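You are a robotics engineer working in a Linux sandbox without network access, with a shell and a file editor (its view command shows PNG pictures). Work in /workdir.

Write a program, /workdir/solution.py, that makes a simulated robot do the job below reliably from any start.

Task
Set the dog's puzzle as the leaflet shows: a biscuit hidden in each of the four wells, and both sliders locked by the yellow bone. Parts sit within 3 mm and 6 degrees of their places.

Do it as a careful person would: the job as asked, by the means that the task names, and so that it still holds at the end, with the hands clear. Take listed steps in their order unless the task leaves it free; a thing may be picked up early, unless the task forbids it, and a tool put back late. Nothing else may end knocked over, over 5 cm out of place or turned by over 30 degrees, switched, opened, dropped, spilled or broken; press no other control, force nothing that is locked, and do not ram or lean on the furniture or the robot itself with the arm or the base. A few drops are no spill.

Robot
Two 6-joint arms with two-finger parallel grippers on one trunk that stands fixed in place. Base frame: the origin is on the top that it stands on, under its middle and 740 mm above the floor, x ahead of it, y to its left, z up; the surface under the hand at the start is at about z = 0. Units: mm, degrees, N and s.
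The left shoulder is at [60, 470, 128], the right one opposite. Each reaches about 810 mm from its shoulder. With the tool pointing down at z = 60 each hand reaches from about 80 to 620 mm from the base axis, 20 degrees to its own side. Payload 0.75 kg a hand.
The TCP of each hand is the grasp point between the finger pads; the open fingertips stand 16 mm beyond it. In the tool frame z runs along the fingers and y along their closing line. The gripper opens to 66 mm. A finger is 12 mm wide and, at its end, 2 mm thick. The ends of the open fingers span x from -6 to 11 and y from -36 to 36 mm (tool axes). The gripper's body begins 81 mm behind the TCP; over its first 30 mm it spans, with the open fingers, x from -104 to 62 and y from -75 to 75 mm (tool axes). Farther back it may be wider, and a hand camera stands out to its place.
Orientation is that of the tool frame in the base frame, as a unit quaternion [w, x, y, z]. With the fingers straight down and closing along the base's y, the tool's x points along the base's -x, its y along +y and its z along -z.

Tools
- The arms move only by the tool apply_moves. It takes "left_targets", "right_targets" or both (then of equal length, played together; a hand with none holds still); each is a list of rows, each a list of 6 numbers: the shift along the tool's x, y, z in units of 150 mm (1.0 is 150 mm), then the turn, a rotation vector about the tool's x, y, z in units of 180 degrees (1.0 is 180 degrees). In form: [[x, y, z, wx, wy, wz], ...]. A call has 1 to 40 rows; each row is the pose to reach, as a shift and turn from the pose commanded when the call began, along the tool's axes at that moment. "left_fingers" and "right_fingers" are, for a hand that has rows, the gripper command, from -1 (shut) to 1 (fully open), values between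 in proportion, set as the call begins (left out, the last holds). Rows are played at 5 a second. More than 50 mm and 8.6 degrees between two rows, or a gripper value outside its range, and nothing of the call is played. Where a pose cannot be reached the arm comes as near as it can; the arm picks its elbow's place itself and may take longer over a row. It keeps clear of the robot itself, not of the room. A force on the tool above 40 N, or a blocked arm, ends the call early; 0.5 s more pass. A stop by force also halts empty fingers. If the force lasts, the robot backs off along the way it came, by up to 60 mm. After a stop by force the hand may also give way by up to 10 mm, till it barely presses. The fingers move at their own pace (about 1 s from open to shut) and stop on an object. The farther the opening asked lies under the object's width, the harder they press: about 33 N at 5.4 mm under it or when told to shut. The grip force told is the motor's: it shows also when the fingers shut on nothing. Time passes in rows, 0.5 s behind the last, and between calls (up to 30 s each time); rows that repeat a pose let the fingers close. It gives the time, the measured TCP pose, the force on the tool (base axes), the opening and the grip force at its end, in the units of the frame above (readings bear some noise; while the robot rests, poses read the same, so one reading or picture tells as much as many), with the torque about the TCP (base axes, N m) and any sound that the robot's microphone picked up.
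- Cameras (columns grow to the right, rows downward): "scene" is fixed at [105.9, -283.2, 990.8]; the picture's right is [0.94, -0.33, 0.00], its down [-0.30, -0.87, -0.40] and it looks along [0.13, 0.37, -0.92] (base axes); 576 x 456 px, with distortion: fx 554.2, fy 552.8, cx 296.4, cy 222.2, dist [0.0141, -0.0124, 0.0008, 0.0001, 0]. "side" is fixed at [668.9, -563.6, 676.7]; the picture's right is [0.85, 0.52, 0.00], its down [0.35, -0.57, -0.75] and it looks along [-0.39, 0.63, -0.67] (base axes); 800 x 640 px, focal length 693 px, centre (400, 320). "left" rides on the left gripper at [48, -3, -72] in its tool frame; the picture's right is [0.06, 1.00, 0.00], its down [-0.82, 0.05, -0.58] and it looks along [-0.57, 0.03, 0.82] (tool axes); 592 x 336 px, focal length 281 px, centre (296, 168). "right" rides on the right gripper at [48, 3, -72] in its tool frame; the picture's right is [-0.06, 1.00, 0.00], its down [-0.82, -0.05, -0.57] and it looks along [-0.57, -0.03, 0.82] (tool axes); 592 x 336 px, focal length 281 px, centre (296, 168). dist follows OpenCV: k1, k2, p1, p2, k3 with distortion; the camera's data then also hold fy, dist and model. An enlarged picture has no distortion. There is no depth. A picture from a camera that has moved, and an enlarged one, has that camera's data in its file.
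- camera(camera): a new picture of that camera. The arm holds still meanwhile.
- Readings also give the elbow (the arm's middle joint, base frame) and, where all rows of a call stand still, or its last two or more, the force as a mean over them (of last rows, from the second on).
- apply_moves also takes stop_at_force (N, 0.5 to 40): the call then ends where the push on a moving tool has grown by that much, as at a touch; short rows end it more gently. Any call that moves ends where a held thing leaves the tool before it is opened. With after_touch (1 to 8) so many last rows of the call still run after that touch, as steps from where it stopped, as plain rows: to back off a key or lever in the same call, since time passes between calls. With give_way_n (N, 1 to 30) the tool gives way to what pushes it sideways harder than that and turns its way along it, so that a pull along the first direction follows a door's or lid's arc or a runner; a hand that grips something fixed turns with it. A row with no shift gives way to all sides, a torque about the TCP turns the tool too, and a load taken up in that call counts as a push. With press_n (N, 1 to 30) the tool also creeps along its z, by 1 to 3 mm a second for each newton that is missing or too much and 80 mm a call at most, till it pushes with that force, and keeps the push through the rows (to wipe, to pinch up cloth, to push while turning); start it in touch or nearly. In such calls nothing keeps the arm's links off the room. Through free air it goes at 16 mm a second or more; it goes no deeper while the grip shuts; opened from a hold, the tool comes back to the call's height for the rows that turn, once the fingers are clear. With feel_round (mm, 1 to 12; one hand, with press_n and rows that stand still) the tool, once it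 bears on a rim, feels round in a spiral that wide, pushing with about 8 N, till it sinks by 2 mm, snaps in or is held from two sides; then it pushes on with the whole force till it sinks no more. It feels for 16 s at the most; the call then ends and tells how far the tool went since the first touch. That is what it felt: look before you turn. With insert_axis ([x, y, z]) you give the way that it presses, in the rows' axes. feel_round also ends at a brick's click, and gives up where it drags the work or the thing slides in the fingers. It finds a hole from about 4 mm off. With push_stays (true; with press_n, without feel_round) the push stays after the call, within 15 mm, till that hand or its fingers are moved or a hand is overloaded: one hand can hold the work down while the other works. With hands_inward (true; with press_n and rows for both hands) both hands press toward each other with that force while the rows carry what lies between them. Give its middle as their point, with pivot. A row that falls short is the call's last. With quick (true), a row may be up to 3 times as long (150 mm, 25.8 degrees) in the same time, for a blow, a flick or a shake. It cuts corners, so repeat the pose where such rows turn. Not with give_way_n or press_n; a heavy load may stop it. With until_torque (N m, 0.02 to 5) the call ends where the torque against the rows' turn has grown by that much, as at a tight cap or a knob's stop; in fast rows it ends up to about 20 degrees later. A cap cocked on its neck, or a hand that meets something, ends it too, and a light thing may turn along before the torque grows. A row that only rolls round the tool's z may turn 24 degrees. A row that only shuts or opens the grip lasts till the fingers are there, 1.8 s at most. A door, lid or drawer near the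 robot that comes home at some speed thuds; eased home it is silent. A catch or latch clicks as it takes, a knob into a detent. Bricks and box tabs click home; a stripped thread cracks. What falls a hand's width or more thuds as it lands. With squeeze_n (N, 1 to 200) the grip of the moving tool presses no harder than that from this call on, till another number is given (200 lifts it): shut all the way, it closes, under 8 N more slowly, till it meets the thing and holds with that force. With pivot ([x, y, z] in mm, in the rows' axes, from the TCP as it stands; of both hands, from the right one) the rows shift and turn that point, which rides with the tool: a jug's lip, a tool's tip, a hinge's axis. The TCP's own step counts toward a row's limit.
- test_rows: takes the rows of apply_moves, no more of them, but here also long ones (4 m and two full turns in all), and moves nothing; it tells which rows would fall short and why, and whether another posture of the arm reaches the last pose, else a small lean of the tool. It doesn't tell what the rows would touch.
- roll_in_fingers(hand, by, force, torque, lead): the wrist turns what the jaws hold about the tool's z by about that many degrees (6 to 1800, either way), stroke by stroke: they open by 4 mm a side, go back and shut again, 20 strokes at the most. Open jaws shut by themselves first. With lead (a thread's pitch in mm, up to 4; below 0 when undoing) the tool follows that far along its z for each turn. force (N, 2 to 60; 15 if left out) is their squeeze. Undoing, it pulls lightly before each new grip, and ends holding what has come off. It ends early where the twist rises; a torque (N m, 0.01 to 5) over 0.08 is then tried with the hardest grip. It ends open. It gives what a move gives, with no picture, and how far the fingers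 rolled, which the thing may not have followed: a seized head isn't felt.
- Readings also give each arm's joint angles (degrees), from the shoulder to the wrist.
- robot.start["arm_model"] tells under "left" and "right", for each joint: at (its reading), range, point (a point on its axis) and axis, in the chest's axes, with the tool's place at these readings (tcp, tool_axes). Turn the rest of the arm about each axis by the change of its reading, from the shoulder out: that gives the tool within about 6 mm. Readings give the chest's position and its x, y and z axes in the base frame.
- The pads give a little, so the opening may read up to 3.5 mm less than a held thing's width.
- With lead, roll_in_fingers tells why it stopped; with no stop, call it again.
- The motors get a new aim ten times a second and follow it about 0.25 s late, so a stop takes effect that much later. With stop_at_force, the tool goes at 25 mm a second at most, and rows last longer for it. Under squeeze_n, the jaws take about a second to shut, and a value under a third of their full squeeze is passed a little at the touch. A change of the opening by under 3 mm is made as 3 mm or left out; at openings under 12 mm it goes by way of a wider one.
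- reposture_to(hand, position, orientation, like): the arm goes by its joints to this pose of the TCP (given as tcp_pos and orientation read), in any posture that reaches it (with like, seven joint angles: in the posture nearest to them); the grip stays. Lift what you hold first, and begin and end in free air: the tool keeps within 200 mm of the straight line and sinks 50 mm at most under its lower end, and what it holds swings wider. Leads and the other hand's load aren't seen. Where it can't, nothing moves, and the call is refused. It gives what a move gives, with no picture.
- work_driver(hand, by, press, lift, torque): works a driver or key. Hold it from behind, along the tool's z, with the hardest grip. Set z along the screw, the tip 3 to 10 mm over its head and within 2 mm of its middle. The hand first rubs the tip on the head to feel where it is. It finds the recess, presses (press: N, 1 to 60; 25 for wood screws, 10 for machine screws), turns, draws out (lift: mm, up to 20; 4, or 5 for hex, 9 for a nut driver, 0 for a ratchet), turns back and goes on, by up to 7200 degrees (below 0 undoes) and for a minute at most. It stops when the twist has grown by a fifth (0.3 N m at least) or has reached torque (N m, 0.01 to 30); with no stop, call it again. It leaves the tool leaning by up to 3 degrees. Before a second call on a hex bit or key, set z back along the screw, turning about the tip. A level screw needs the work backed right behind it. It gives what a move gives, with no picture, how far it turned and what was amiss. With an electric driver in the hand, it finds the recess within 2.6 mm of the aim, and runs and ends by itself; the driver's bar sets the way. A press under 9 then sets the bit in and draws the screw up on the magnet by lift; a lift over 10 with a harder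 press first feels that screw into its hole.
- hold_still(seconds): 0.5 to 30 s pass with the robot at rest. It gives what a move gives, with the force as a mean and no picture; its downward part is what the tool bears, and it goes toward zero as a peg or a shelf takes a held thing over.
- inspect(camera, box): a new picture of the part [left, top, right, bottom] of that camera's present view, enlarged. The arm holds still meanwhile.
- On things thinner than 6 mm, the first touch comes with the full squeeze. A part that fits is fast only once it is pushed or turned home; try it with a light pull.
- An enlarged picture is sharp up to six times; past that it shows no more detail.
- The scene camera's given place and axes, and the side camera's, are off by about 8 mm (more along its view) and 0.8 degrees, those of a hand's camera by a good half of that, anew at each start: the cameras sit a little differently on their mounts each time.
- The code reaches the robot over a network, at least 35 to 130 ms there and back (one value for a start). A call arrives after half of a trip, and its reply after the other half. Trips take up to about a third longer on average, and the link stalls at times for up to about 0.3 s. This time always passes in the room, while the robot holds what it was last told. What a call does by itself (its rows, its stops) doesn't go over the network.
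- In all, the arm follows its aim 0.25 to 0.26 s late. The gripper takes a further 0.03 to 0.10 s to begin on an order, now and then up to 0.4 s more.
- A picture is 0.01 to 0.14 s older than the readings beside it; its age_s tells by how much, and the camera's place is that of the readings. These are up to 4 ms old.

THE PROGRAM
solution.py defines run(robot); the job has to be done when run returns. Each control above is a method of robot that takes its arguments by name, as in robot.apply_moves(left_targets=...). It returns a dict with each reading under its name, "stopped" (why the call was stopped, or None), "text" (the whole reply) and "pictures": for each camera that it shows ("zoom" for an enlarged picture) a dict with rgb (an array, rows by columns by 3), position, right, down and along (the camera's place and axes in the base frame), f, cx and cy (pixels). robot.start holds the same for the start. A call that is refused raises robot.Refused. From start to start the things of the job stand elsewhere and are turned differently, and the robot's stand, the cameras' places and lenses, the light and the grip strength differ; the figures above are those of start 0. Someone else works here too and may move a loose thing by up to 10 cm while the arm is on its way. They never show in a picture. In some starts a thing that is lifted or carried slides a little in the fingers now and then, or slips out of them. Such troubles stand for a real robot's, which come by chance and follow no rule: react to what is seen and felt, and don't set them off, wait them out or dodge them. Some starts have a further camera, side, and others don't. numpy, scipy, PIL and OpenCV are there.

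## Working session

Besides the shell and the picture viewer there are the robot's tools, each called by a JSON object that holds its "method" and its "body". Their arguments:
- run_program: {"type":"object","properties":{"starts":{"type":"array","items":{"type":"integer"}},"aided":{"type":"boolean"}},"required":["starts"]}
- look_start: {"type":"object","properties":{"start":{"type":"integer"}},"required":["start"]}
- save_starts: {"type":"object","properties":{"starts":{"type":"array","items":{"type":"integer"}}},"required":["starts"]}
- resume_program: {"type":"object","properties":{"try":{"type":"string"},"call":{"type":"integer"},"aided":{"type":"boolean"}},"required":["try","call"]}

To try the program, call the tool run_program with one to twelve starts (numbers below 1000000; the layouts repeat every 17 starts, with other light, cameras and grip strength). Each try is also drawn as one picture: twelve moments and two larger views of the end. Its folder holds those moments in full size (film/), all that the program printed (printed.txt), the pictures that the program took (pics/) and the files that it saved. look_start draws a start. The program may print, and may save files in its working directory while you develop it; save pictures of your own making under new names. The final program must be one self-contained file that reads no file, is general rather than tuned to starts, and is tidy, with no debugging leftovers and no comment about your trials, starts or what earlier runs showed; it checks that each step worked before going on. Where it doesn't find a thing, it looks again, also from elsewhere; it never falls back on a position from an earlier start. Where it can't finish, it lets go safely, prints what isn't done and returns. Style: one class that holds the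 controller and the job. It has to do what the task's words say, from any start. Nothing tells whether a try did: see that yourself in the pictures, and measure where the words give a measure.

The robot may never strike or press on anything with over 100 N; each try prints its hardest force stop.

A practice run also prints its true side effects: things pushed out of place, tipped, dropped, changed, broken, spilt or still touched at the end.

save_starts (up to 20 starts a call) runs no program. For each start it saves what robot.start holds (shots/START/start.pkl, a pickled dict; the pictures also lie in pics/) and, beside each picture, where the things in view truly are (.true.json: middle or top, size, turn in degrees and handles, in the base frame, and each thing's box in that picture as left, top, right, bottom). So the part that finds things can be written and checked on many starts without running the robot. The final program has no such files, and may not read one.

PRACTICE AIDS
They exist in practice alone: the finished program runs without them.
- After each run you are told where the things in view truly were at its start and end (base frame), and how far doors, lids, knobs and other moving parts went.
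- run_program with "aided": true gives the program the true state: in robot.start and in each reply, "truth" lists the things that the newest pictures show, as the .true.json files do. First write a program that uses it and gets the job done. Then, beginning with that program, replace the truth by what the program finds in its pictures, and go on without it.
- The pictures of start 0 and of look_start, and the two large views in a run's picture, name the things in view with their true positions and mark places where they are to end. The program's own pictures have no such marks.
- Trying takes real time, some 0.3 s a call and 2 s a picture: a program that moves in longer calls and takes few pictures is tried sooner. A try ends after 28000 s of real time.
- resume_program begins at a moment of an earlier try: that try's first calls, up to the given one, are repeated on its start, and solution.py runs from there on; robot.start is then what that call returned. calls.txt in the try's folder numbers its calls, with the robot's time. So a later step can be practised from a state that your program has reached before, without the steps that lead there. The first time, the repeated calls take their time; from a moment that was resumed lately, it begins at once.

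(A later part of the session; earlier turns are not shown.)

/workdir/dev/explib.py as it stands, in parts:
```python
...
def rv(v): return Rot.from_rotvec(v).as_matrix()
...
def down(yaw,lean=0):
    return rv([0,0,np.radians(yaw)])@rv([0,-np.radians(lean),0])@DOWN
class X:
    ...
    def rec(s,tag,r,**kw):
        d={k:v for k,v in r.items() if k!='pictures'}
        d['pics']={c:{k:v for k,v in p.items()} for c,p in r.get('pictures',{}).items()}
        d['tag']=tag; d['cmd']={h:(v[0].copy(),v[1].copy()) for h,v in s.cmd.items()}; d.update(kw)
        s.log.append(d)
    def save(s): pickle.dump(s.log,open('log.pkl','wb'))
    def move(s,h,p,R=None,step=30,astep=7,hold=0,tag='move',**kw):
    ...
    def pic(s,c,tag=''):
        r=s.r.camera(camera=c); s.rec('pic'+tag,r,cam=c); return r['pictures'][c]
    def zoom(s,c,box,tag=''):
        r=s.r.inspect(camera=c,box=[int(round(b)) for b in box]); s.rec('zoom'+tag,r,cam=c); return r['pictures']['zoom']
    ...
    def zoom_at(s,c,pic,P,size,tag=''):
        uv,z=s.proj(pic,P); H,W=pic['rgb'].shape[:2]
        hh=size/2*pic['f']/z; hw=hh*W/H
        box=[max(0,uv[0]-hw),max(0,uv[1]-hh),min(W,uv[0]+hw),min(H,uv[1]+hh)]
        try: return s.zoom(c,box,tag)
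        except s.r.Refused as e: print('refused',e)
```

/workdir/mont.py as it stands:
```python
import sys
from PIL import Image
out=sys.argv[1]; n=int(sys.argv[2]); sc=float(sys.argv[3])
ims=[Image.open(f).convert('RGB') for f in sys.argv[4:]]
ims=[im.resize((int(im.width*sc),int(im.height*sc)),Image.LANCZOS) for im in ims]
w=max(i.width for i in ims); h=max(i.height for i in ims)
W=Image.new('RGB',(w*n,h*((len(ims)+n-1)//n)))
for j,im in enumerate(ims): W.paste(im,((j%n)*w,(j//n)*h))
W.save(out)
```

```bash
cd /workdir; ls runs/003_start15 runs/003_start15/pics | grep -v json | tr '\n' ' '; python3 mont.py pics/m.png 3 0.7 runs/003_start15/pics/0{21,22,23,24,25,26}_zoom.png
```

```text
runs/003_start15: calls.txt film film.png log.pkl pics printed.txt solution.py  runs/003_start15/pics: 000_left.png 000_right.png 000_scene.png 000_side.png 004_scene.png 005_zoom.png 006_zoom.png 007_zoom.png 008_zoom.png 009_zoom.png 010_zoom.png 011_zoom.png 012_zoom.png 013_zoom.png 014_zoom.png 015_zoom.png 016_side.png 017_zoom.png 018_zoom.png 019_zoom.png 020_zoom.png 021_zoom.png 022_zoom.png 023_zoom.png 024_zoom.png 025_zoom.png 026_zoom.png 027_zoom.png 
```

View /workdir/pics/m.png

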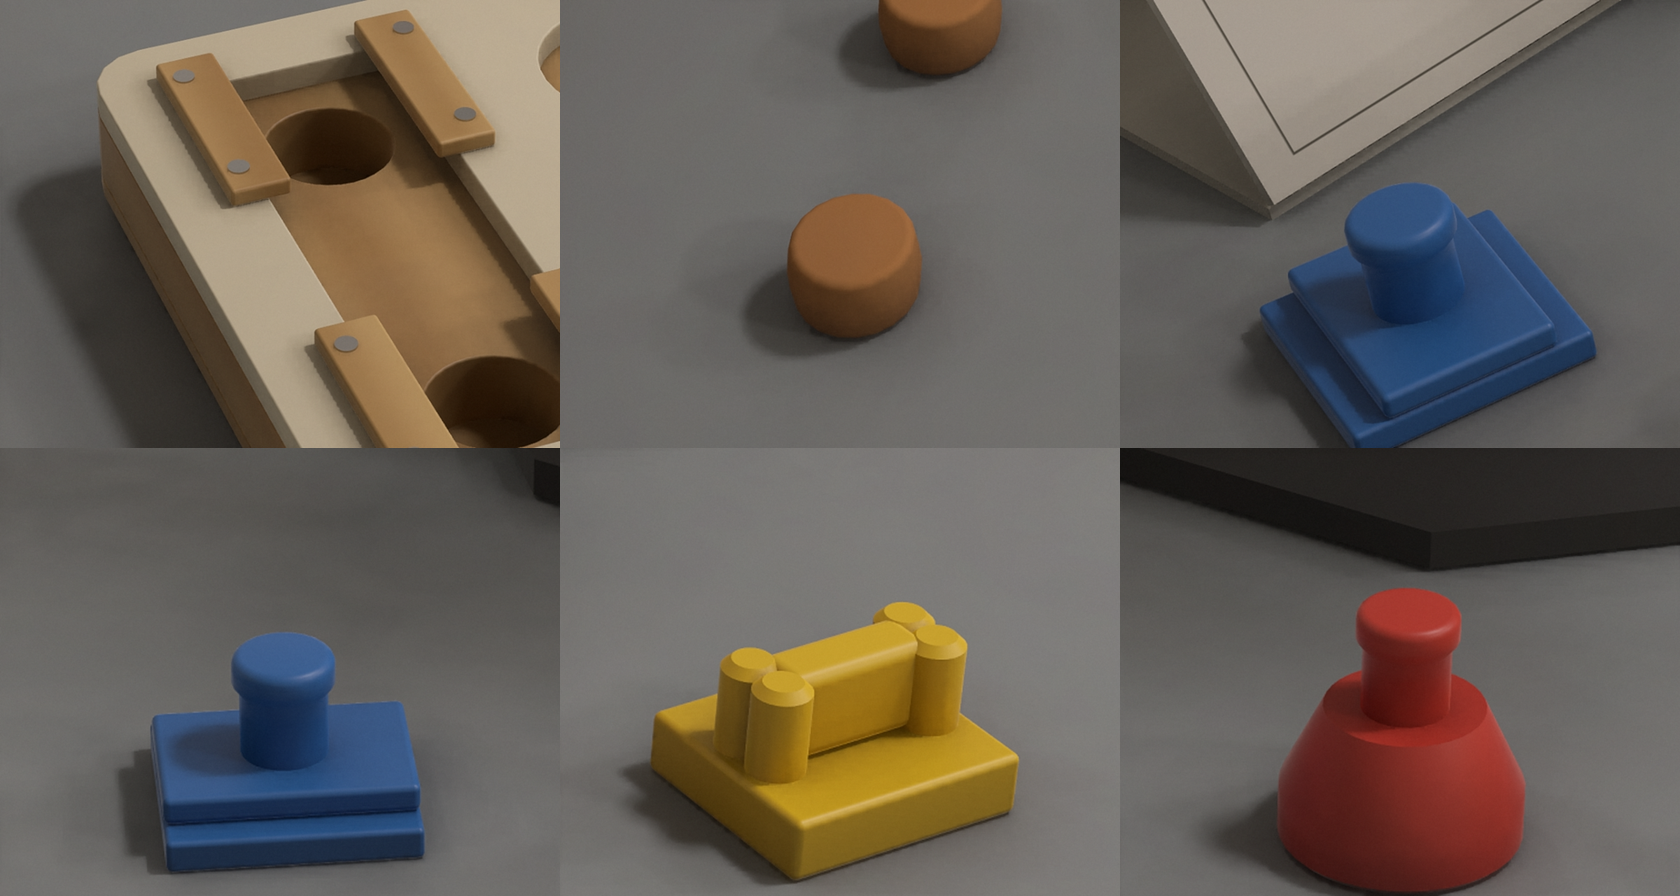

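```bash
cd /workdir; cat > dev/rect.py <<'E'
import json, numpy as np, cv2, sys
from PIL import Image
def load(f):
    c=json.load(open(f.replace('.png','.json'))); c={k:(np.array(v) if isinstance(v,list) else v) for k,v in c.items()}
    c['rgb']=np.array(Image.open(f).convert('RGB')); return c
def proj(c,P):
    d=P-c['position']; z=d@c['along']
    return np.stack([c['cx']+c['f']*(d@c['right'])/z,c['cy']+c['f']*(d@c['down'])/z],-1)
if __name__=='__main__':
    c=load('runs/002_start12/pics/008_zoom.png')
    yaw=np.radians(-174); s=5
    X,Y=np.meshgrid(np.arange(-125*s,125*s)/s,-np.arange(-110*s,110*s)/s)
    P=np.stack([295+X*np.cos(yaw)-Y*np.sin(yaw),9+X*np.sin(yaw)+Y*np.cos(yaw),X*0+38],-1)
    uv=proj(c,P).astype(np.float32)
    im=cv2.remap(c['rgb'],uv[...,0],uv[...,1],cv2.INTER_CUBIC)
    for k in range(-120,121,20):
        cv2.line(im,((k+125)*s,0),((k+125)*s,10),(255,0,0),1); cv2.putText(im,str(k),((k+125)*s,22),0,.4,(255,0,0))
        cv2.line(im,(0,(110-k)*s),(10,(110-k)*s),(255,0,0),1); cv2.putText(im,str(k),(12,(110-k)*s),0,.4,(255,0,0))
    Image.fromarray(im).save('pics/m.png')
E
python3 dev/rect.py
```

```text
(no output)
```

View /workdir/pics/m.png

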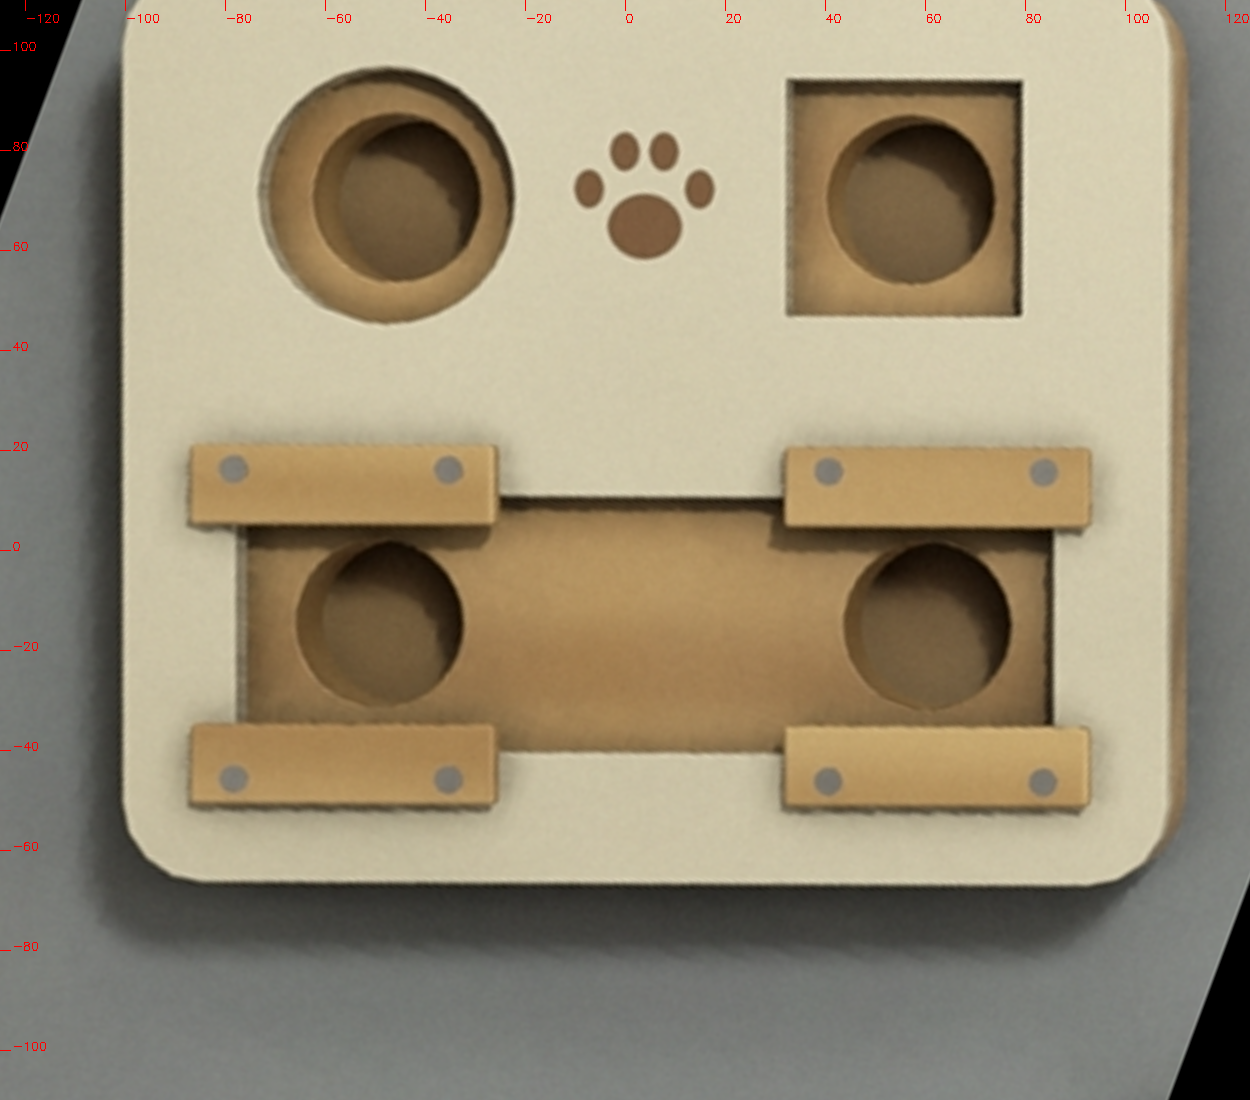

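```bash
cd /workdir; cat > dev/geomfit.py <<'E'
import sys; sys.path.insert(0,'dev')
import numpy as np, cv2, pickle
from PIL import Image
from scipy.optimize import least_squares
from scipy.spatial.transform import Rotation as Rot
from scipy.ndimage import map_coordinates, gaussian_filter
G0=dict(cr=17,zt=38,yc=-40,cw=25.65,cl=81.7,zc=30,rx0=28.7,rx1=90,ry0=20,ry1=36,zr=42,sx0=37.7,sx1=81,sy=31,sr=3,wx=55,wr=17,zw=10,
        ox=52,oy=46,rr=25.7,sq=23.65,zo=30,p0y=39.4,p0a=7.4,p0b=6.5,p1x=11.1,p1y=47,p2x=3.9,p2y=54.4,pa=2.9,pb=3.9,L=105,W=92,zs=30)
def seg(a,b,n,side,k):
    a=np.array(a,float);b=np.array(b,float); t=((np.arange(n)+.5)/n*.9+.05)[:,None]
    T=(b-a)/np.linalg.norm(b-a)
    return a+(b-a)*t,np.tile(T,(n,1)),np.tile(np.array(side,float),(n,1)),[k]*n
def ell(c,a,b,n,out,k,t0=0,t1=360):
    t=np.radians(t0+(t1-t0)*(np.arange(n)+.5)/n); z=0*t
    P=np.array(c)+np.stack([a*np.cos(t),b*np.sin(t),z],1); T=np.stack([-a*np.sin(t),b*np.cos(t),z],1); T/=np.linalg.norm(T,axis=1)[:,None]
    return P,T,out*np.stack([T[:,1],-T[:,0],z],1),[k]*n
def board(g):
    g=type('o',(),g); E=[]
    for s in(1,-1):
        E.append(seg([-g.L+g.cr,s*g.W,g.zt],[g.L-g.cr,s*g.W,g.zt],40,[0,-s,0],'out'))
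        E.append(seg([s*g.L,-g.W+g.cr,g.zt],[s*g.L,g.W-g.cr,g.zt],40,[-s,0,0],'out'))
        E.append(seg([-g.L+g.cr,s*g.W,g.zs],[g.L-g.cr,s*g.W,g.zs],20,[0,0,1],'lay'))
        E.append(seg([s*g.L,-g.W+g.cr,g.zs],[s*g.L,g.W-g.cr,g.zs],20,[0,0,1],'lay'))
        E.append(seg([-g.rx0,g.yc+s*g.cw,g.zt],[g.rx0,g.yc+s*g.cw,g.zt],20,[0,s,0],'chan'))
        E.append(seg([s*g.cl,g.yc-g.ry0,g.zt],[s*g.cl,g.yc+g.ry0,g.zt],14,[s,0,0],'chanend'))
        E.append(ell([s*g.wx,g.yc,g.zc],g.wr,g.wr,36,1,'well'))
        E.append(ell([s*g.ox,g.oy,g.zo],g.wr,g.wr,36,1,'well'))
        E.append(ell([s*g.wx,g.yc,g.zw],g.wr,g.wr,36,-1,'wellfloor'))
        E.append(ell([s*g.ox,g.oy,g.zw],g.wr,g.wr,36,-1,'wellfloor'))
        E.append(seg([g.ox-g.sq,g.oy+s*g.sq,g.zt],[g.ox+g.sq,g.oy+s*g.sq,g.zt],16,[0,s,0],'sq'))
        E.append(seg([g.ox+s*g.sq,g.oy-g.sq,g.zt],[g.ox+s*g.sq,g.oy+g.sq,g.zt],16,[s,0,0],'sq'))
        E.append(ell([s*g.p1x,g.p1y,g.zt],g.pa,g.pb,12,1,'paw'))
        E.append(ell([s*g.p2x,g.p2y,g.zt],g.pa,g.pb,12,1,'paw'))
        for u in(1,-1):
            E.append(ell([s*(g.L-g.cr),u*(g.W-g.cr),g.zt],g.cr,g.cr,8,-1,'corner',*{(1,1):(0,90),(-1,1):(90,180),(-1,-1):(180,270),(1,-1):(270,360)}[s,u]))
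            for sx in(g.sx0,g.sx1): E.append(ell([s*sx,g.yc+u*g.sy,g.zr],g.sr,g.sr,10,1,'screw'))
            E.append(seg([s*g.rx0,g.yc+u*g.ry0,g.zr],[s*g.rx1,g.yc+u*g.ry0,g.zr],14,[0,u,0],'railin'))
            E.append(seg([s*g.rx0,g.yc+u*g.ry1,g.zr],[s*g.rx1,g.yc+u*g.ry1,g.zr],14,[0,u,0],'railout'))
            E.append(seg([s*g.rx0,g.yc+u*g.ry0,g.zr],[s*g.rx0,g.yc+u*g.ry1,g.zr],8,[-s,0,0],'railend0'))
            E.append(seg([s*g.rx1,g.yc+u*g.ry0,g.zr],[s*g.rx1,g.yc+u*g.ry1,g.zr],8,[s,0,0],'railend1'))
    E.append(ell([-g.ox,g.oy,g.zt],g.rr,g.rr,48,1,'round'))
    E.append(ell([0,g.p0y,g.zt],g.p0a,g.p0b,20,1,'paw'))
    return [np.concatenate([e[i] for e in E]) for i in range(4)]
def height(g,x,y):
    g=type('o',(),g); h=np.where((abs(x)<g.L)&(abs(y)<g.W)&(np.hypot(np.maximum(abs(x)-g.L+g.cr,0),np.maximum(abs(y)-g.W+g.cr,0))<g.cr),g.zt,0.)
    h[(abs(x)<g.cl)&(abs(y-g.yc)<g.cw)]=g.zc
    h[(np.hypot(x+g.ox,y-g.oy)<g.rr)|((abs(x-g.ox)<g.sq)&(abs(y-g.oy)<g.sq))]=g.zo
    h[(np.hypot(abs(x)-g.wx,y-g.yc)<g.wr)|(np.hypot(abs(x)-g.ox,y-g.oy)<g.wr)]=g.zw
    h[(abs(x)>g.rx0)&(abs(x)<g.rx1)&(abs(y-g.yc)>g.ry0)&(abs(y-g.yc)<g.ry1)]=g.zr
    return h
def visible(g,P,C):
    d=C-P; d/=np.linalg.norm(d,axis=1)[:,None]
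    Q=P[:,None]+d[:,None]*np.arange(1.5,60,1.)[None,:,None]
    return (height(g,Q[...,0],Q[...,1])<Q[...,2]).all(1)
def project(c,R,t,P):
    q=P@R.T+t; return np.array([c['cx'],c['cy']])+c['f']*q[:,:2]/q[:,2:]
def camR(c): 
    M=np.array([c['right'],c['down'],c['along']]); return Rot.from_matrix(M).as_matrix()
def measure(img,uv,n,w,pol=None,thr=3):
    s=np.arange(-w-1,w+1.01,.5); tt=np.stack([-n[:,1],n[:,0]],1)
    pr=0
    for o in(-1.5,0,1.5):
        X=uv[:,None]+n[:,None]*s[None,:,None]+o*tt[:,None]
        pr=pr+np.stack([map_coordinates(img[...,k],[X[...,1]-OFF,X[...,0]-OFF],order=1,mode='nearest') for k in range(3)],-1)/3
    d=pr[:,2:]-pr[:,:-2]; m=np.linalg.norm(d,axis=2)
    if pol is not None: m=np.where((d.sum(2)*pol[:,None]>=0),m,0)
    ss=s[1:-1]; sc=m*np.exp(-.5*(ss/(w*.8))**2); sc[:,[0,-1]]=0
    pk=np.zeros_like(sc); pk[:,1:-1]=sc[:,1:-1]*((m[:,1:-1]>=m[:,:-2])&(m[:,1:-1]>=m[:,2:]))
    i=np.clip(pk.argmax(1),1,len(ss)-2); r=np.arange(len(uv)); a,b,c=m[r,i-1],m[r,i],m[r,i+1]
    off=ss[i]+.5*np.clip(.5*(a-c)/np.minimum(a-2*b+c,-1e-6),-1,1)
    return off,(pk.max(1)>0)&(b>thr)
OFF=0.5
def meas_view(g,v,w,M=None):
    P,T,N,K=M or board(g); c=v['c']; R,t=v['R'],v['t']
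    uv=project(c,R,t,P); tt=project(c,R,t,P+T*.1)-uv; tt/=np.linalg.norm(tt,axis=1)[:,None]; n=np.stack([tt[:,1],-tt[:,0]],1)
    sd=((project(c,R,t,P+N*.1)-uv)*n).sum(1); n*=np.sign(sd)[:,None]
    H,W=c['rgb'].shape[:2]; ok=(uv[:,0]>8)&(uv[:,0]<W-8)&(uv[:,1]>8)&(uv[:,1]<H-8)&visible(g,P,-R.T@t)
    pol=np.where(np.isin(K,['screw','wellfloor','railin','railend0','railend1','railout']),0,1)
    off,good=measure(v['img'],uv,n,w,pol); ok&=good
    return np.where(ok)[0],(uv+n*off[:,None])[ok],n[ok]
def fitpose(g,v,ws,only_xy=False):
    M=board(g)
    for w in ws:
        i,m,n=meas_view(g,v,w,M); P=M[0][i]; c0=P.mean(0)
        def pose(x):
            R=v['R']@Rot.from_rotvec(x[:3]/100).as_matrix(); return R,v['t']+v['R']@c0-R@c0+x[3:]
        def f(x): return np.r_[((project(v['c'],*pose(x),P)-m)*n).sum(1),x[:3]*.3,x[5]*.1]
        r=least_squares(f,np.zeros(6),loss='cauchy',f_scale=max(.5,w/5)); v['R'],v['t']=pose(r.x)
    return len(i),np.median(abs(r.fun))
def draw(g,v):
    P,T,N,K=board(g); uv=project(v['c'],v['R'],v['t'],P); ok=visible(g,P,-v['R'].T@v['t']); im=v['c']['rgb'].copy()
    for p in uv[ok]: cv2.circle(im,(int((p[0]-.5)*16),int((p[1]-.5)*16)),20,(255,0,0),-1,cv2.LINE_AA,4)
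    return im
def coarse(g,v,rng):
    P,T,N,K=board(g); c=v['c']; ok=visible(g,P,-v['R'].T@v['t'])&np.isin(K,['out','round','sq','paw','chan','chanend']); 
    uv=project(c,v['R'],v['t'],P[ok]); H,W=c['rgb'].shape[:2]
    gr=gaussian_filter(v['img'].mean(2),2.5); gy,gx=np.gradient(gr)
    nn=project(c,v['R'],v['t'],P[ok]+N[ok]*.1)-uv; nn/=np.linalg.norm(nn,axis=1)[:,None]
    best=(-1e9,0,0)
    for dx in range(-rng,rng+1,3):
        for dy in range(-rng,rng+1,3):
            x=(uv[:,0]+dx).astype(int); y=(uv[:,1]+dy).astype(int); k=(x>=0)&(x<W)&(y>=0)&(y<H)
            s=np.clip(gx[y[k],x[k]]*nn[k,0]+gy[y[k],x[k]]*nn[k,1],-4,4).sum()
            if s>best[0]: best=(s,dx,dy)
    v['t']=v['t']+np.array([best[1],best[2],0])*v['t'][2]/c['f']
if __name__=='__main__':
    views=[]; g=dict(G0)
    for run in('runs/003_start0','runs/003_start15'):
        log=pickle.load(open(run+'/log.pkl','rb')); b=log[0]['truth'][0]
        Rb=Rot.from_euler('z',b['yaw'],degrees=True).as_matrix(); pb=np.array([*b['centre'][:2],0])
        for d in log:
            if d['tag'].startswith('zoom') and 'board' in d['tag']:
                c=d['pics']['zoom']; Rc=camR(c)
                v=dict(c=c,img=gaussian_filter(c['rgb'].astype(float),(.7,.7,0)),R=Rc@Rb,t=Rc@(pb-c['position']),cam=run+d['cam'])
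                if 'part' in d['tag']: v['R'],v['t']=big['R'].copy(),big['t'].copy()
                else: coarse(g,v,70); big=v
                print(d['tag'],d['cam'],c['f'],fitpose(g,v,[10,8,6,4,3] if 'part' not in d['tag'] else [5,4]))
                if 'part' in d['tag']: v['R'],v['t']=big['R'].copy(),big['t'].copy()
                views.append(v)
    keys=[k for k in g if k not in('L','W','zr')]; cams=sorted({v['cam'] for v in views})
    for it,w in enumerate([8,6,5,4,3,3]):
        ms=[meas_view(g,v,w) for v in views]
        def un(x):
            gg=dict(g); gg.update({k:g[k]+x[j] for j,k in enumerate(keys)}); po=[]
            for v in views:
                y=x[len(keys)+6*cams.index(v['cam']):][:6]; po.append((v['R']@Rot.from_rotvec(y[:3]/100).as_matrix(),v['t']+y[3:]))
            return gg,po
        def f(x):
            gg,po=un(x); P=board(gg)[0]
            return np.concatenate([((project(v['c'],*p,P[i])-m)*n).sum(1) for v,p,(i,m,n) in zip(views,po,ms)]+[x[:len(keys)]*.01])
        r=least_squares(f,np.zeros(len(keys)+6*len(cams)),loss='cauchy',f_scale=.7,max_nfev=15)
        g,po=un(r.x)
        for v,p in zip(views,po): v['R'],v['t']=p
        print(it,np.median(abs(r.fun)))
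    print({k:round(float(x),2) for k,x in g.items()})
    pickle.dump((g,[(v['cam'],v['R'],v['t']) for v in views]),open('dev/geom.pkl','wb'))
    for j,v in enumerate(views): Image.fromarray(draw(g,v)).save(f'pics/g{j:02d}.png')
E
time python3 dev/geomfit.py
```

```text
zoomdog puzzle board scene 1808.4 (930, np.float64(0.4139311232393308))
zoomboardpart scene 4333.4 (275, np.float64(0.5881779076829808))
zoomboardpart scene 4190.6 (316, np.float64(0.7503291585785881))
zoomboardpart scene 4260.8 (260, np.float64(0.6541422431284738))
zoomboardpart scene 4096.6 (274, np.float64(0.8092633778471078))
zoomdog puzzle board side 2289.7 (908, np.float64(0.4972275976784722))
zoomboardpart side 5432.5 (304, np.float64(0.8750837785757354))
zoomboardpart side 5083.6 (357, np.float64(0.743088960179147))
zoomboardpart side 5654.2 (284, np.float64(0.9808063462636077))
zoomboardpart side 5277.2 (309, np.float64(1.216842785204559))
zoomdog puzzle board scene 1717.2 (934, np.float64(0.4339718166944693))
zoomboardpart scene 3991.4 (259, np.float64(0.7245194780952292))
zoomboardpart scene 4075.3 (314, np.float64(0.705076571242798))
zoomboardpart scene 3917.1 (277, np.float64(0.6566450745139981))
zoomboardpart scene 3942.9 (230, np.float64(0.7450081050380558))
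zoomdog puzzle board side 2232.9 (876, np.float64(0.44367273368494814))
zoomboardpart side 5303.2 (289, np.float64(0.7810186437759814))
zoomboardpart side 4895.3 (417, np.float64(1.0200281423576776))
zoomboardpart side 5582.4 (297, np.float64(0.6438069313162021))
zoomboardpart side 5132.2 (345, np.float64(1.3366783603691432))
0 0.28361820429210516
1 0.2819306407508547
2 0.2774037054002425
3 0.27142156575486365
4 0.2631009952072479
5 0.26171420436752224
{'cr': 16.53, 'zt': 37.03, 'yc': -40.07, 'cw': 26.02, 'cl': 82.41, 'zc': 29.0, 'rx0': 29.16, 'rx1': 89.9, 'ry0': 20.29, 'ry1': 35.71, 'zr': 42.0, 'sx0': 37.97, 'sx1': 81.11, 'sy': 31.08, 'sr': 2.77, 'wx': 55.55, 'wr': 17.09, 'zw': 9.46, 'ox': 52.02, 'oy': 46.08, 'rr': 25.88, 'sq': 23.92, 'zo': 28.96, 'p0y': 40.24, 'p0a': 7.46, 'p0b': 6.6, 'p1x': 11.07, 'p1y': 47.69, 'p2x': 3.94, 'p2y': 55.23, 'pa': 3.0, 'pb': 3.82, 'L': 105.0, 'W': 92.0, 'zs': 28.97}
real	0m16.894s
user	0m25.184s
sys	0m0.300s
```

```bash
cd /workdir; python3 mont.py pics/m.png 2 0.9 pics/g05.png pics/g15.png pics/g16.png pics/g08.png
```

```text
(no output)
```

View /workdir/pics/m.png

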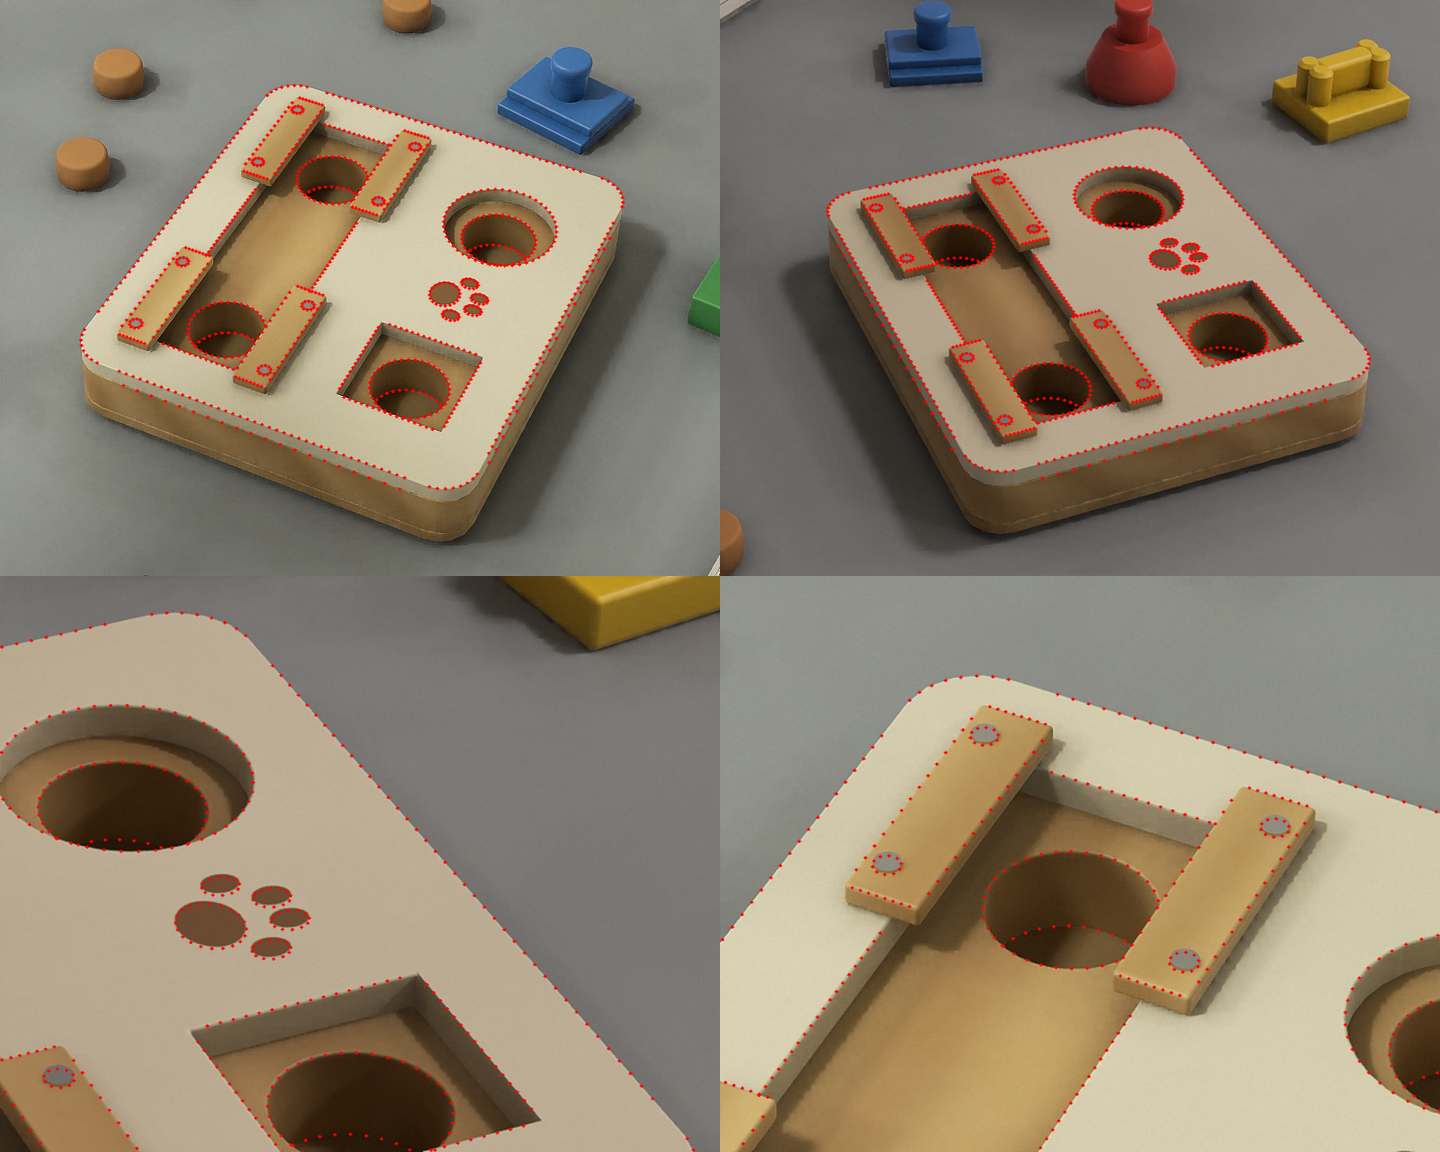

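```bash
cd /workdir; cat > dev/partfit.py <<'E'
import sys; sys.path.insert(0,'dev')
from geomfit import *
def box(hx,hy,z0,z1,b):
    V=[]
    for sx in(1,-1):
        for sy in(1,-1):
            for z,sz in((z0,-1),(z1,1)):
                c=np.array([sx*(hx-b),sy*(hy-b),z-sz*b])
                for d in([1,0,0],[0,1,0],[0,0,1],[.707,.707,0],[.707,0,.707],[0,.707,.707]): V.append(c+b*np.array(d)*[sx,sy,sz])
    return np.array(V)
def lathe(prof,x=0,y=0,n=32):
    t=np.arange(n)*2*np.pi/n
    return np.concatenate([np.stack([x+r*np.cos(t),y+r*np.sin(t),z+0*t],1) for r,z in prof])
def knob(g,z0,top):
    b=g['hb']
    return [lathe([(g['sr'],z0),(g['sr'],top-3)]),lathe([(g['hr']-b,top-g['hh']),(g['hr']-.3*b,top-g['hh']+.3*b),(g['hr'],top-g['hh']+b),(g['hr'],top-b),(g['hr']-.3*b,top-.3*b),(g['hr']-b,top)])]
K0=dict(sr=8.5,hr=10,hh=6,hb=1.5)
MODELS={'blue slider':(dict(hx=26,hy=25,z1=7,ux=26,uy=19,z2=13,b=1,top=35,**K0),lambda g:[box(g['hx'],g['hy'],0,g['z1'],g['b']),box(g['ux'],g['uy'],g['z1'],g['z2'],g['b'])]+knob(g,g['z2'],g['top'])),
'green square cover':(dict(hx=23,z1=16,b=1,top=40,**K0),lambda g:[box(g['hx'],g['hx'],0,g['z1'],g['b'])]+knob(g,g['z1'],g['top'])),
'red round cover':(dict(r=25,z1=12,r2=16,z2=32,top=52,**K0),lambda g:[lathe([(g['r'],0),(g['r'],g['z1']),(g['r2'],g['z2'])])]+knob(g,g['z2'],g['top'])),
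'yellow bone block':(dict(hx=28,hy=25,z1=12,b=1,bx=16,by=7,bz=34,bb=2,px=18,py=6,pr=6.5,pz=34,pb=2),lambda g:[box(g['hx'],g['hy'],0,g['z1'],g['b']),box(g['bx'],g['by'],g['z1'],g['bz'],g['bb'])]+[lathe([(g['pr'],g['z1']),(g['pr'],g['pz']-g['pb']),(g['pr']-g['pb'],g['pz'])],s*g['px'],u*g['py']) for s in(1,-1) for u in(1,-1)]),
'dog biscuit':(dict(r=13,r0=11,r1=12.3,z1=2,z2=6,top=16),lambda g:[lathe([(g['r0'],0),(g['r1'],g['z1']),(g['r'],g['z2']),(g['r'],g['top']-g['z2']),(g['r1'],g['top']-g['z1']),(g['r0'],g['top'])])])}
def sil(prims,c,R,t,step=5,inner=False):
    hs=[];out=[]
    for V in prims:
        uv=project(c,R,t,V); h=cv2.convexHull(uv.astype(np.float32),returnPoints=False)[:,0]; hs.append((h,uv[h]))
    base=0
    for k,(h,q) in enumerate(hs):
        e=np.roll(q,-1,0)-q; L=np.linalg.norm(e,axis=1); cum=np.r_[0,np.cumsum(L)]; s=np.arange(step/2,cum[-1],step); j=np.searchsorted(cum,s,'right')-1; a=(s-cum[j])/L[j]
        p=q[j]+e[j]*a[:,None]; n=np.stack([e[j,1],-e[j,0]],1)/L[j,None]; ok=np.ones(len(p),bool)
        for k2,(h2,q2) in enumerate(hs):
            if k2==k or (inner and k2<k): continue
            e2=np.roll(q2,-1,0)-q2; n2=np.stack([e2[:,1],-e2[:,0]],1); n2/=np.linalg.norm(n2,axis=1)[:,None]
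            ok&=(((p[:,None]-q2[None])*n2[None]).sum(2).max(1)>2)
        out.append((base+h[j][ok],base+np.roll(h,-1)[j][ok],a[ok],p[ok],n[ok])); base+=len(prims[k])
    return [np.concatenate([o[i] for o in out]) for i in range(5)]
CH={'blue slider':[-1,0,1],'green square cover':[-.5,1,-.5],'red round cover':[1,-.5,-.5],'yellow bone block':[.5,.5,-1],'dog biscuit':[1,0,-1]}
if __name__=='__main__':
  g,poses=pickle.load(open('dev/geom.pkl','rb')); poses={p[0]:p[1:] for p in poses}
  jj=0
  for name,(g,mk) in MODELS.items():
    views=[];objs=[]
    for run in('runs/003_start0','runs/003_start15'):
        log=pickle.load(open(run+'/log.pkl','rb')); T=log[0]['truth']; b=T[0]
        Rb=Rot.from_euler('z',b['yaw'],degrees=True).as_matrix(); pb=np.array([*b['centre'][:2],0])
        for o in T:
            if o['name']!=name or (name=='dog biscuit' and o is not T[1]): continue
            p=Rb.T@(np.array([*o['centre'][:2],0])-pb); objs.append(np.array([p[0],p[1],np.radians(o['yaw']-b['yaw'])*30,0,0,0,0]))
            for d in log:
                if d['tag']=='zoom'+name:
                    c=d['pics']['zoom']; R,t=poses[run+d['cam']]; uv=project(c,R,t,p[None]+[0,0,15])[0]; H,W=c['rgb'].shape[:2]
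                    if 60<uv[0]<W-60 and 60<uv[1]<H-60:
                        ch=gaussian_filter(c['rgb'].astype(float)@CH[name],1.)
                        views.append(dict(c=c,R=R,t=t,o=len(objs)-1,k=int(d['cam']=='side'),img=np.dstack([ch]*3)))
    objs=np.array(objs); keys=list(g)
    def pose(v,ob):
        o=ob[v['o']]; return v['R']@Rot.from_euler('z',o[2]/30).as_matrix(),v['t']+v['R']@[o[0],o[1],0]+np.r_[o[3+2*v['k']:5+2*v['k']],0]
    for it,w in enumerate([20,14,10,8,6,5,4,4,3]):
        ms=[]
        for v in views:
            a,b,al,p,n=sil(mk(g),v['c'],*pose(v,objs)); off,ok=measure(v['img'],p,n,w,-np.ones(len(p)),6); ms.append((a[ok],b[ok],al[ok,None],(p+n*off[:,None])[ok],n[ok]))
        def un(x): return {k:g[k]+x[j]*(it>1) for j,k in enumerate(keys)},objs+x[len(keys):].reshape(-1,7)
        def f(x):
            gg,ob=un(x); V=np.concatenate(mk(gg))
            return np.concatenate([((project(v['c'],*pose(v,ob),V[a]*(1-al)+V[b]*al)-m)*n).sum(1) for v,(a,b,al,m,n) in zip(views,ms)]+[x[:len(keys)]*1.,ob[:,3:].ravel()*.5])
        r=least_squares(f,np.zeros(len(keys)+objs.size),loss='cauchy',f_scale=max(.7,w/6),max_nfev=15); g,objs=un(r.x)
    print(name,len(views),np.median(abs(r.fun)),{k:round(float(x),2) for k,x in g.items()})
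    for v in views:
        if v['k']:
            im=v['c']['rgb'].copy()
            for p in sil(mk(g),v['c'],*pose(v,objs),inner=True)[3]: cv2.circle(im,(int((p[0]-.5)*16),int((p[1]-.5)*16)),20,(255,255,255),-1,cv2.LINE_AA,4)
            uv=project(v['c'],*pose(v,objs),np.array([[0,0,18.]]))[0]
            Image.fromarray(im).crop((uv[0]-270,uv[1]-240,uv[0]+270,uv[1]+240)).save(f'pics/p{jj:02d}.png'); jj+=1
E
time python3 dev/partfit.py; ls pics/p*; python3 mont.py pics/m.png 4 0.75 pics/p*.png
```

```text
blue slider 8 0.17947756373413393 {'hx': 26.02, 'hy': 24.99, 'z1': 6.72, 'ux': 25.95, 'uy': 17.85, 'z2': 12.67, 'b': 1.0, 'top': 34.79, 'sr': 9.03, 'hr': 10.47, 'hh': 7.64, 'hb': 1.86}
green square cover 4 0.1374651173373625 {'hx': 22.98, 'z1': 17.87, 'b': 1.25, 'top': 39.69, 'sr': 8.5, 'hr': 10.52, 'hh': 6.0, 'hb': 1.53}
red round cover 4 0.167631773171305 {'r': 25.07, 'z1': 10.75, 'r2': 16.57, 'z2': 28.68, 'top': 50.61, 'sr': 9.0, 'hr': 10.48, 'hh': 7.35, 'hb': 1.57}
yellow bone block 4 0.16737848655447893 {'hx': 27.87, 'hy': 24.92, 'z1': 13.69, 'b': 1.37, 'bx': 16.0, 'by': 5.93, 'bz': 34.0, 'bb': 2.25, 'px': 19.08, 'py': 5.26, 'pr': 6.2, 'pz': 34.01, 'pb': 2.08}
dog biscuit 4 0.20651344497399923 {'r': 13.4, 'r0': 12.28, 'r1': 12.66, 'z1': 0.85, 'z2': 5.99, 'top': 14.51}
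pics/p00.png
pics/p01.png
pics/p02.png
pics/p03.png
pics/p04.png
pics/p05.png
pics/p06.png
pics/p07.png
pics/p08.png
pics/p09.png
pics/p10.png
pics/p11.png
real	0m8.312s
user	0m14.115s
sys	0m0.208s
```

View /workdir/pics/m.png

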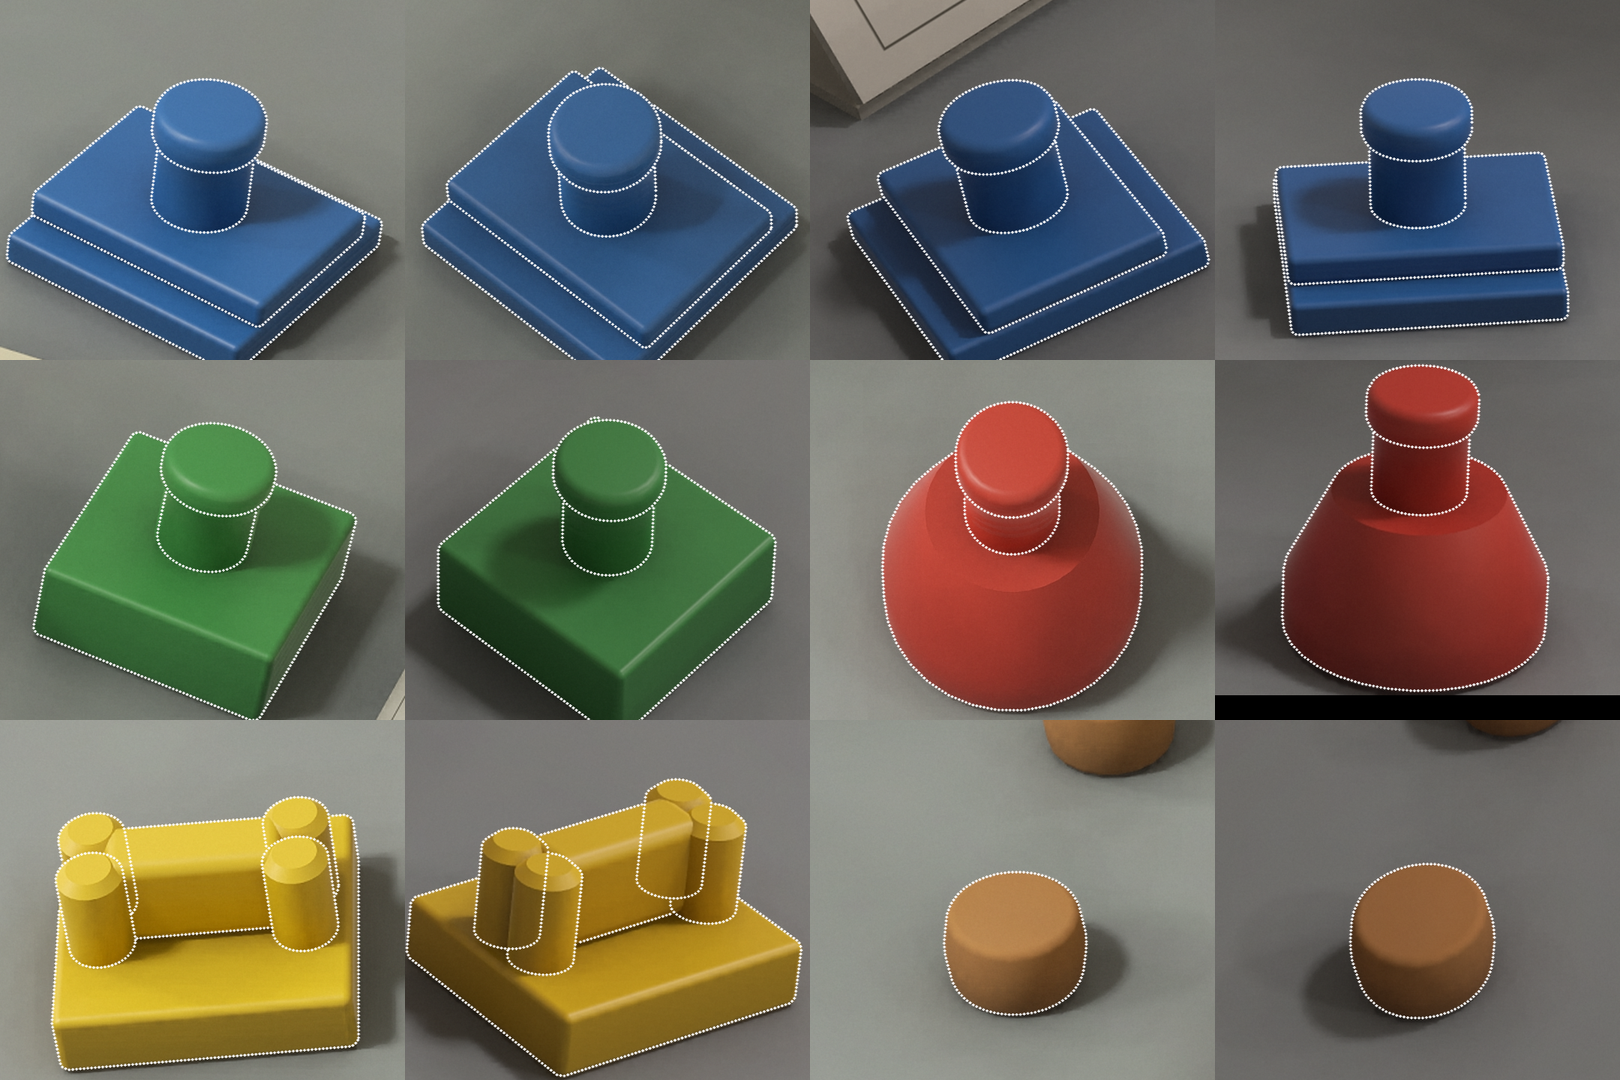

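```bash
cd /workdir; cat dev/explib.py > solution.py; cat >> solution.py <<'E'
def run(robot):
    x=X(robot)
    x.move('right',[150,-330,330])
    x.move('left',[300,200,230],down(-60))
    x.move('left',[60,200,90],down(-90))
    for g in (1,.333,-.333,-1):
        x.move('left',x.cmd['left'][0],fingers=g,hold=3,tag='fing')
        x.pic('left',tag='fing'); x.zoom('left',[148,84,444,252],tag='fing')
        if g in(1,-.333):
            p=x.pic('side'); x.zoom_at('side',p,[60,200,130],200,tag='gripper')
    x.move('left',[60,200,130],fingers=1)
    c=np.array([290.,20,85]); R=down(-63)
    x.move('left',c+[0,0,45],R); x.move('left',c,R); x.pic('left',tag='step')
    for ax in range(3):
        e=R[:,ax]
        for k,s in enumerate([2,4,6,8,10,12,13,14,12,10,8,6,4,2,0,-2,-4,-6,-7,-8,0]):
            x.move('left',c+e*s,tag=f'step{ax}')
            if k%2==1 or k>17: x.pic('left',tag='step')
    for ax in range(3):
        for k,s in enumerate([1,2,3,4,6,8,6,4,2,0,-2,-4,0]):
            x.move('left',c,R@rv(np.eye(3)[ax]*np.radians(s)),tag=f'rot{ax}')
            if k%2==1: x.pic('left',tag='step')
    for k in range(3):
        r=robot.hold_still(seconds=2); x.rec('hold',r)
    x.save()
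E
```

```text
(no output)
```

{"method": "run_program", "body": {"starts": [12]}}

```text
start 12: the program ran to its end; ended at 125 s after 182 calls; force stops 0; side effects: none; picture: runs/004_start12/film.png
truly, at the start (base frame, mm): dog puzzle board middle [295.0, 9.0, 21.0], turned -174.0 degrees; dog biscuit middle [180.0, 155.0, 8.0], turned -140.0 degrees; dog biscuit middle [254.0, 338.0, 8.0], turned -41.0 degrees; dog biscuit middle [251.0, 205.0, 8.0], turned -80.0 degrees; dog biscuit middle [289.0, 280.0, 8.0], turned 64.0 degrees; blue slider middle [505.0, 149.0, 18.0], turned -60.0 degrees; blue slider middle [253.0, -388.0, 18.0], turned -45.0 degrees; yellow bone block middle [286.0, -164.0, 17.0], turned 7.0 degrees; red round cover middle [485.0, -65.0, 26.0], turned 178.0 degrees; green square cover middle [416.0, 348.0, 20.0], turned -142.0 degrees; leaflet middle [673.0, -35.0, 133.0], turned -88.0 degrees
truly, at the end (base frame, mm): dog puzzle board middle [295.0, 9.0, 21.0], turned -174.0 degrees; dog biscuit middle [180.0, 155.0, 8.0], turned -140.0 degrees; dog biscuit middle [254.0, 338.0, 8.0], turned -41.0 degrees; dog biscuit middle [251.0, 205.0, 8.0], turned -80.0 degrees; dog biscuit middle [289.0, 280.0, 8.0], turned 64.0 degrees; blue slider middle [505.0, 149.0, 18.0], turned -60.0 degrees; blue slider middle [253.0, -388.0, 18.0], turned -45.0 degrees; yellow bone block middle [286.0, -164.0, 17.0], turned 7.0 degrees; red round cover middle [485.0, -65.0, 26.0], turned 178.0 degrees; green square cover middle [416.0, 348.0, 20.0], turned -142.0 degrees; leaflet middle [673.0, -35.0, 133.0], turned -88.0 degrees
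```

```bash
cd /workdir; ls runs/004_start12/pics/*.png | head -22 | xargs -n1 basename | tr '\n' ' '; P=runs/004_start12/pics; python3 - <<'E'
import pickle, numpy as np
from PIL import Image
log=pickle.load(open('/workdir/runs/004_start12/log.pkl','rb'))
ims=[d['pics'][list(d['pics'])[0]]['rgb'] for d in log if d['tag'] in('picfing','zoomfing')]
g=[d['pics']['zoom']['rgb'] for d in log if d['tag']=='zoomgripper']
print([d['left_width'] for d in log if d['tag']=='fing'])
W=Image.new('RGB',(592*3,336*4))
for j,im in enumerate(ims): W.paste(Image.fromarray(im),((j%2)*592,(j//2)*336))
for j,im in enumerate(g): W.paste(Image.fromarray(im).crop((100,0,700,640)),(1184,j*672))
W.save('/workdir/pics/m.png')
E
```

```text
000_left.png 000_right.png 000_scene.png 000_side.png 006_left.png 007_zoom.png 008_side.png 009_zoom.png 012_left.png 013_zoom.png 015_left.png 016_zoom.png 017_side.png 018_zoom.png 020_left.png 021_zoom.png 026_left.png 030_left.png 033_left.png 036_left.png 040_left.png 043_left.png [66.0, 44.0, 22.0, 0.0]
```

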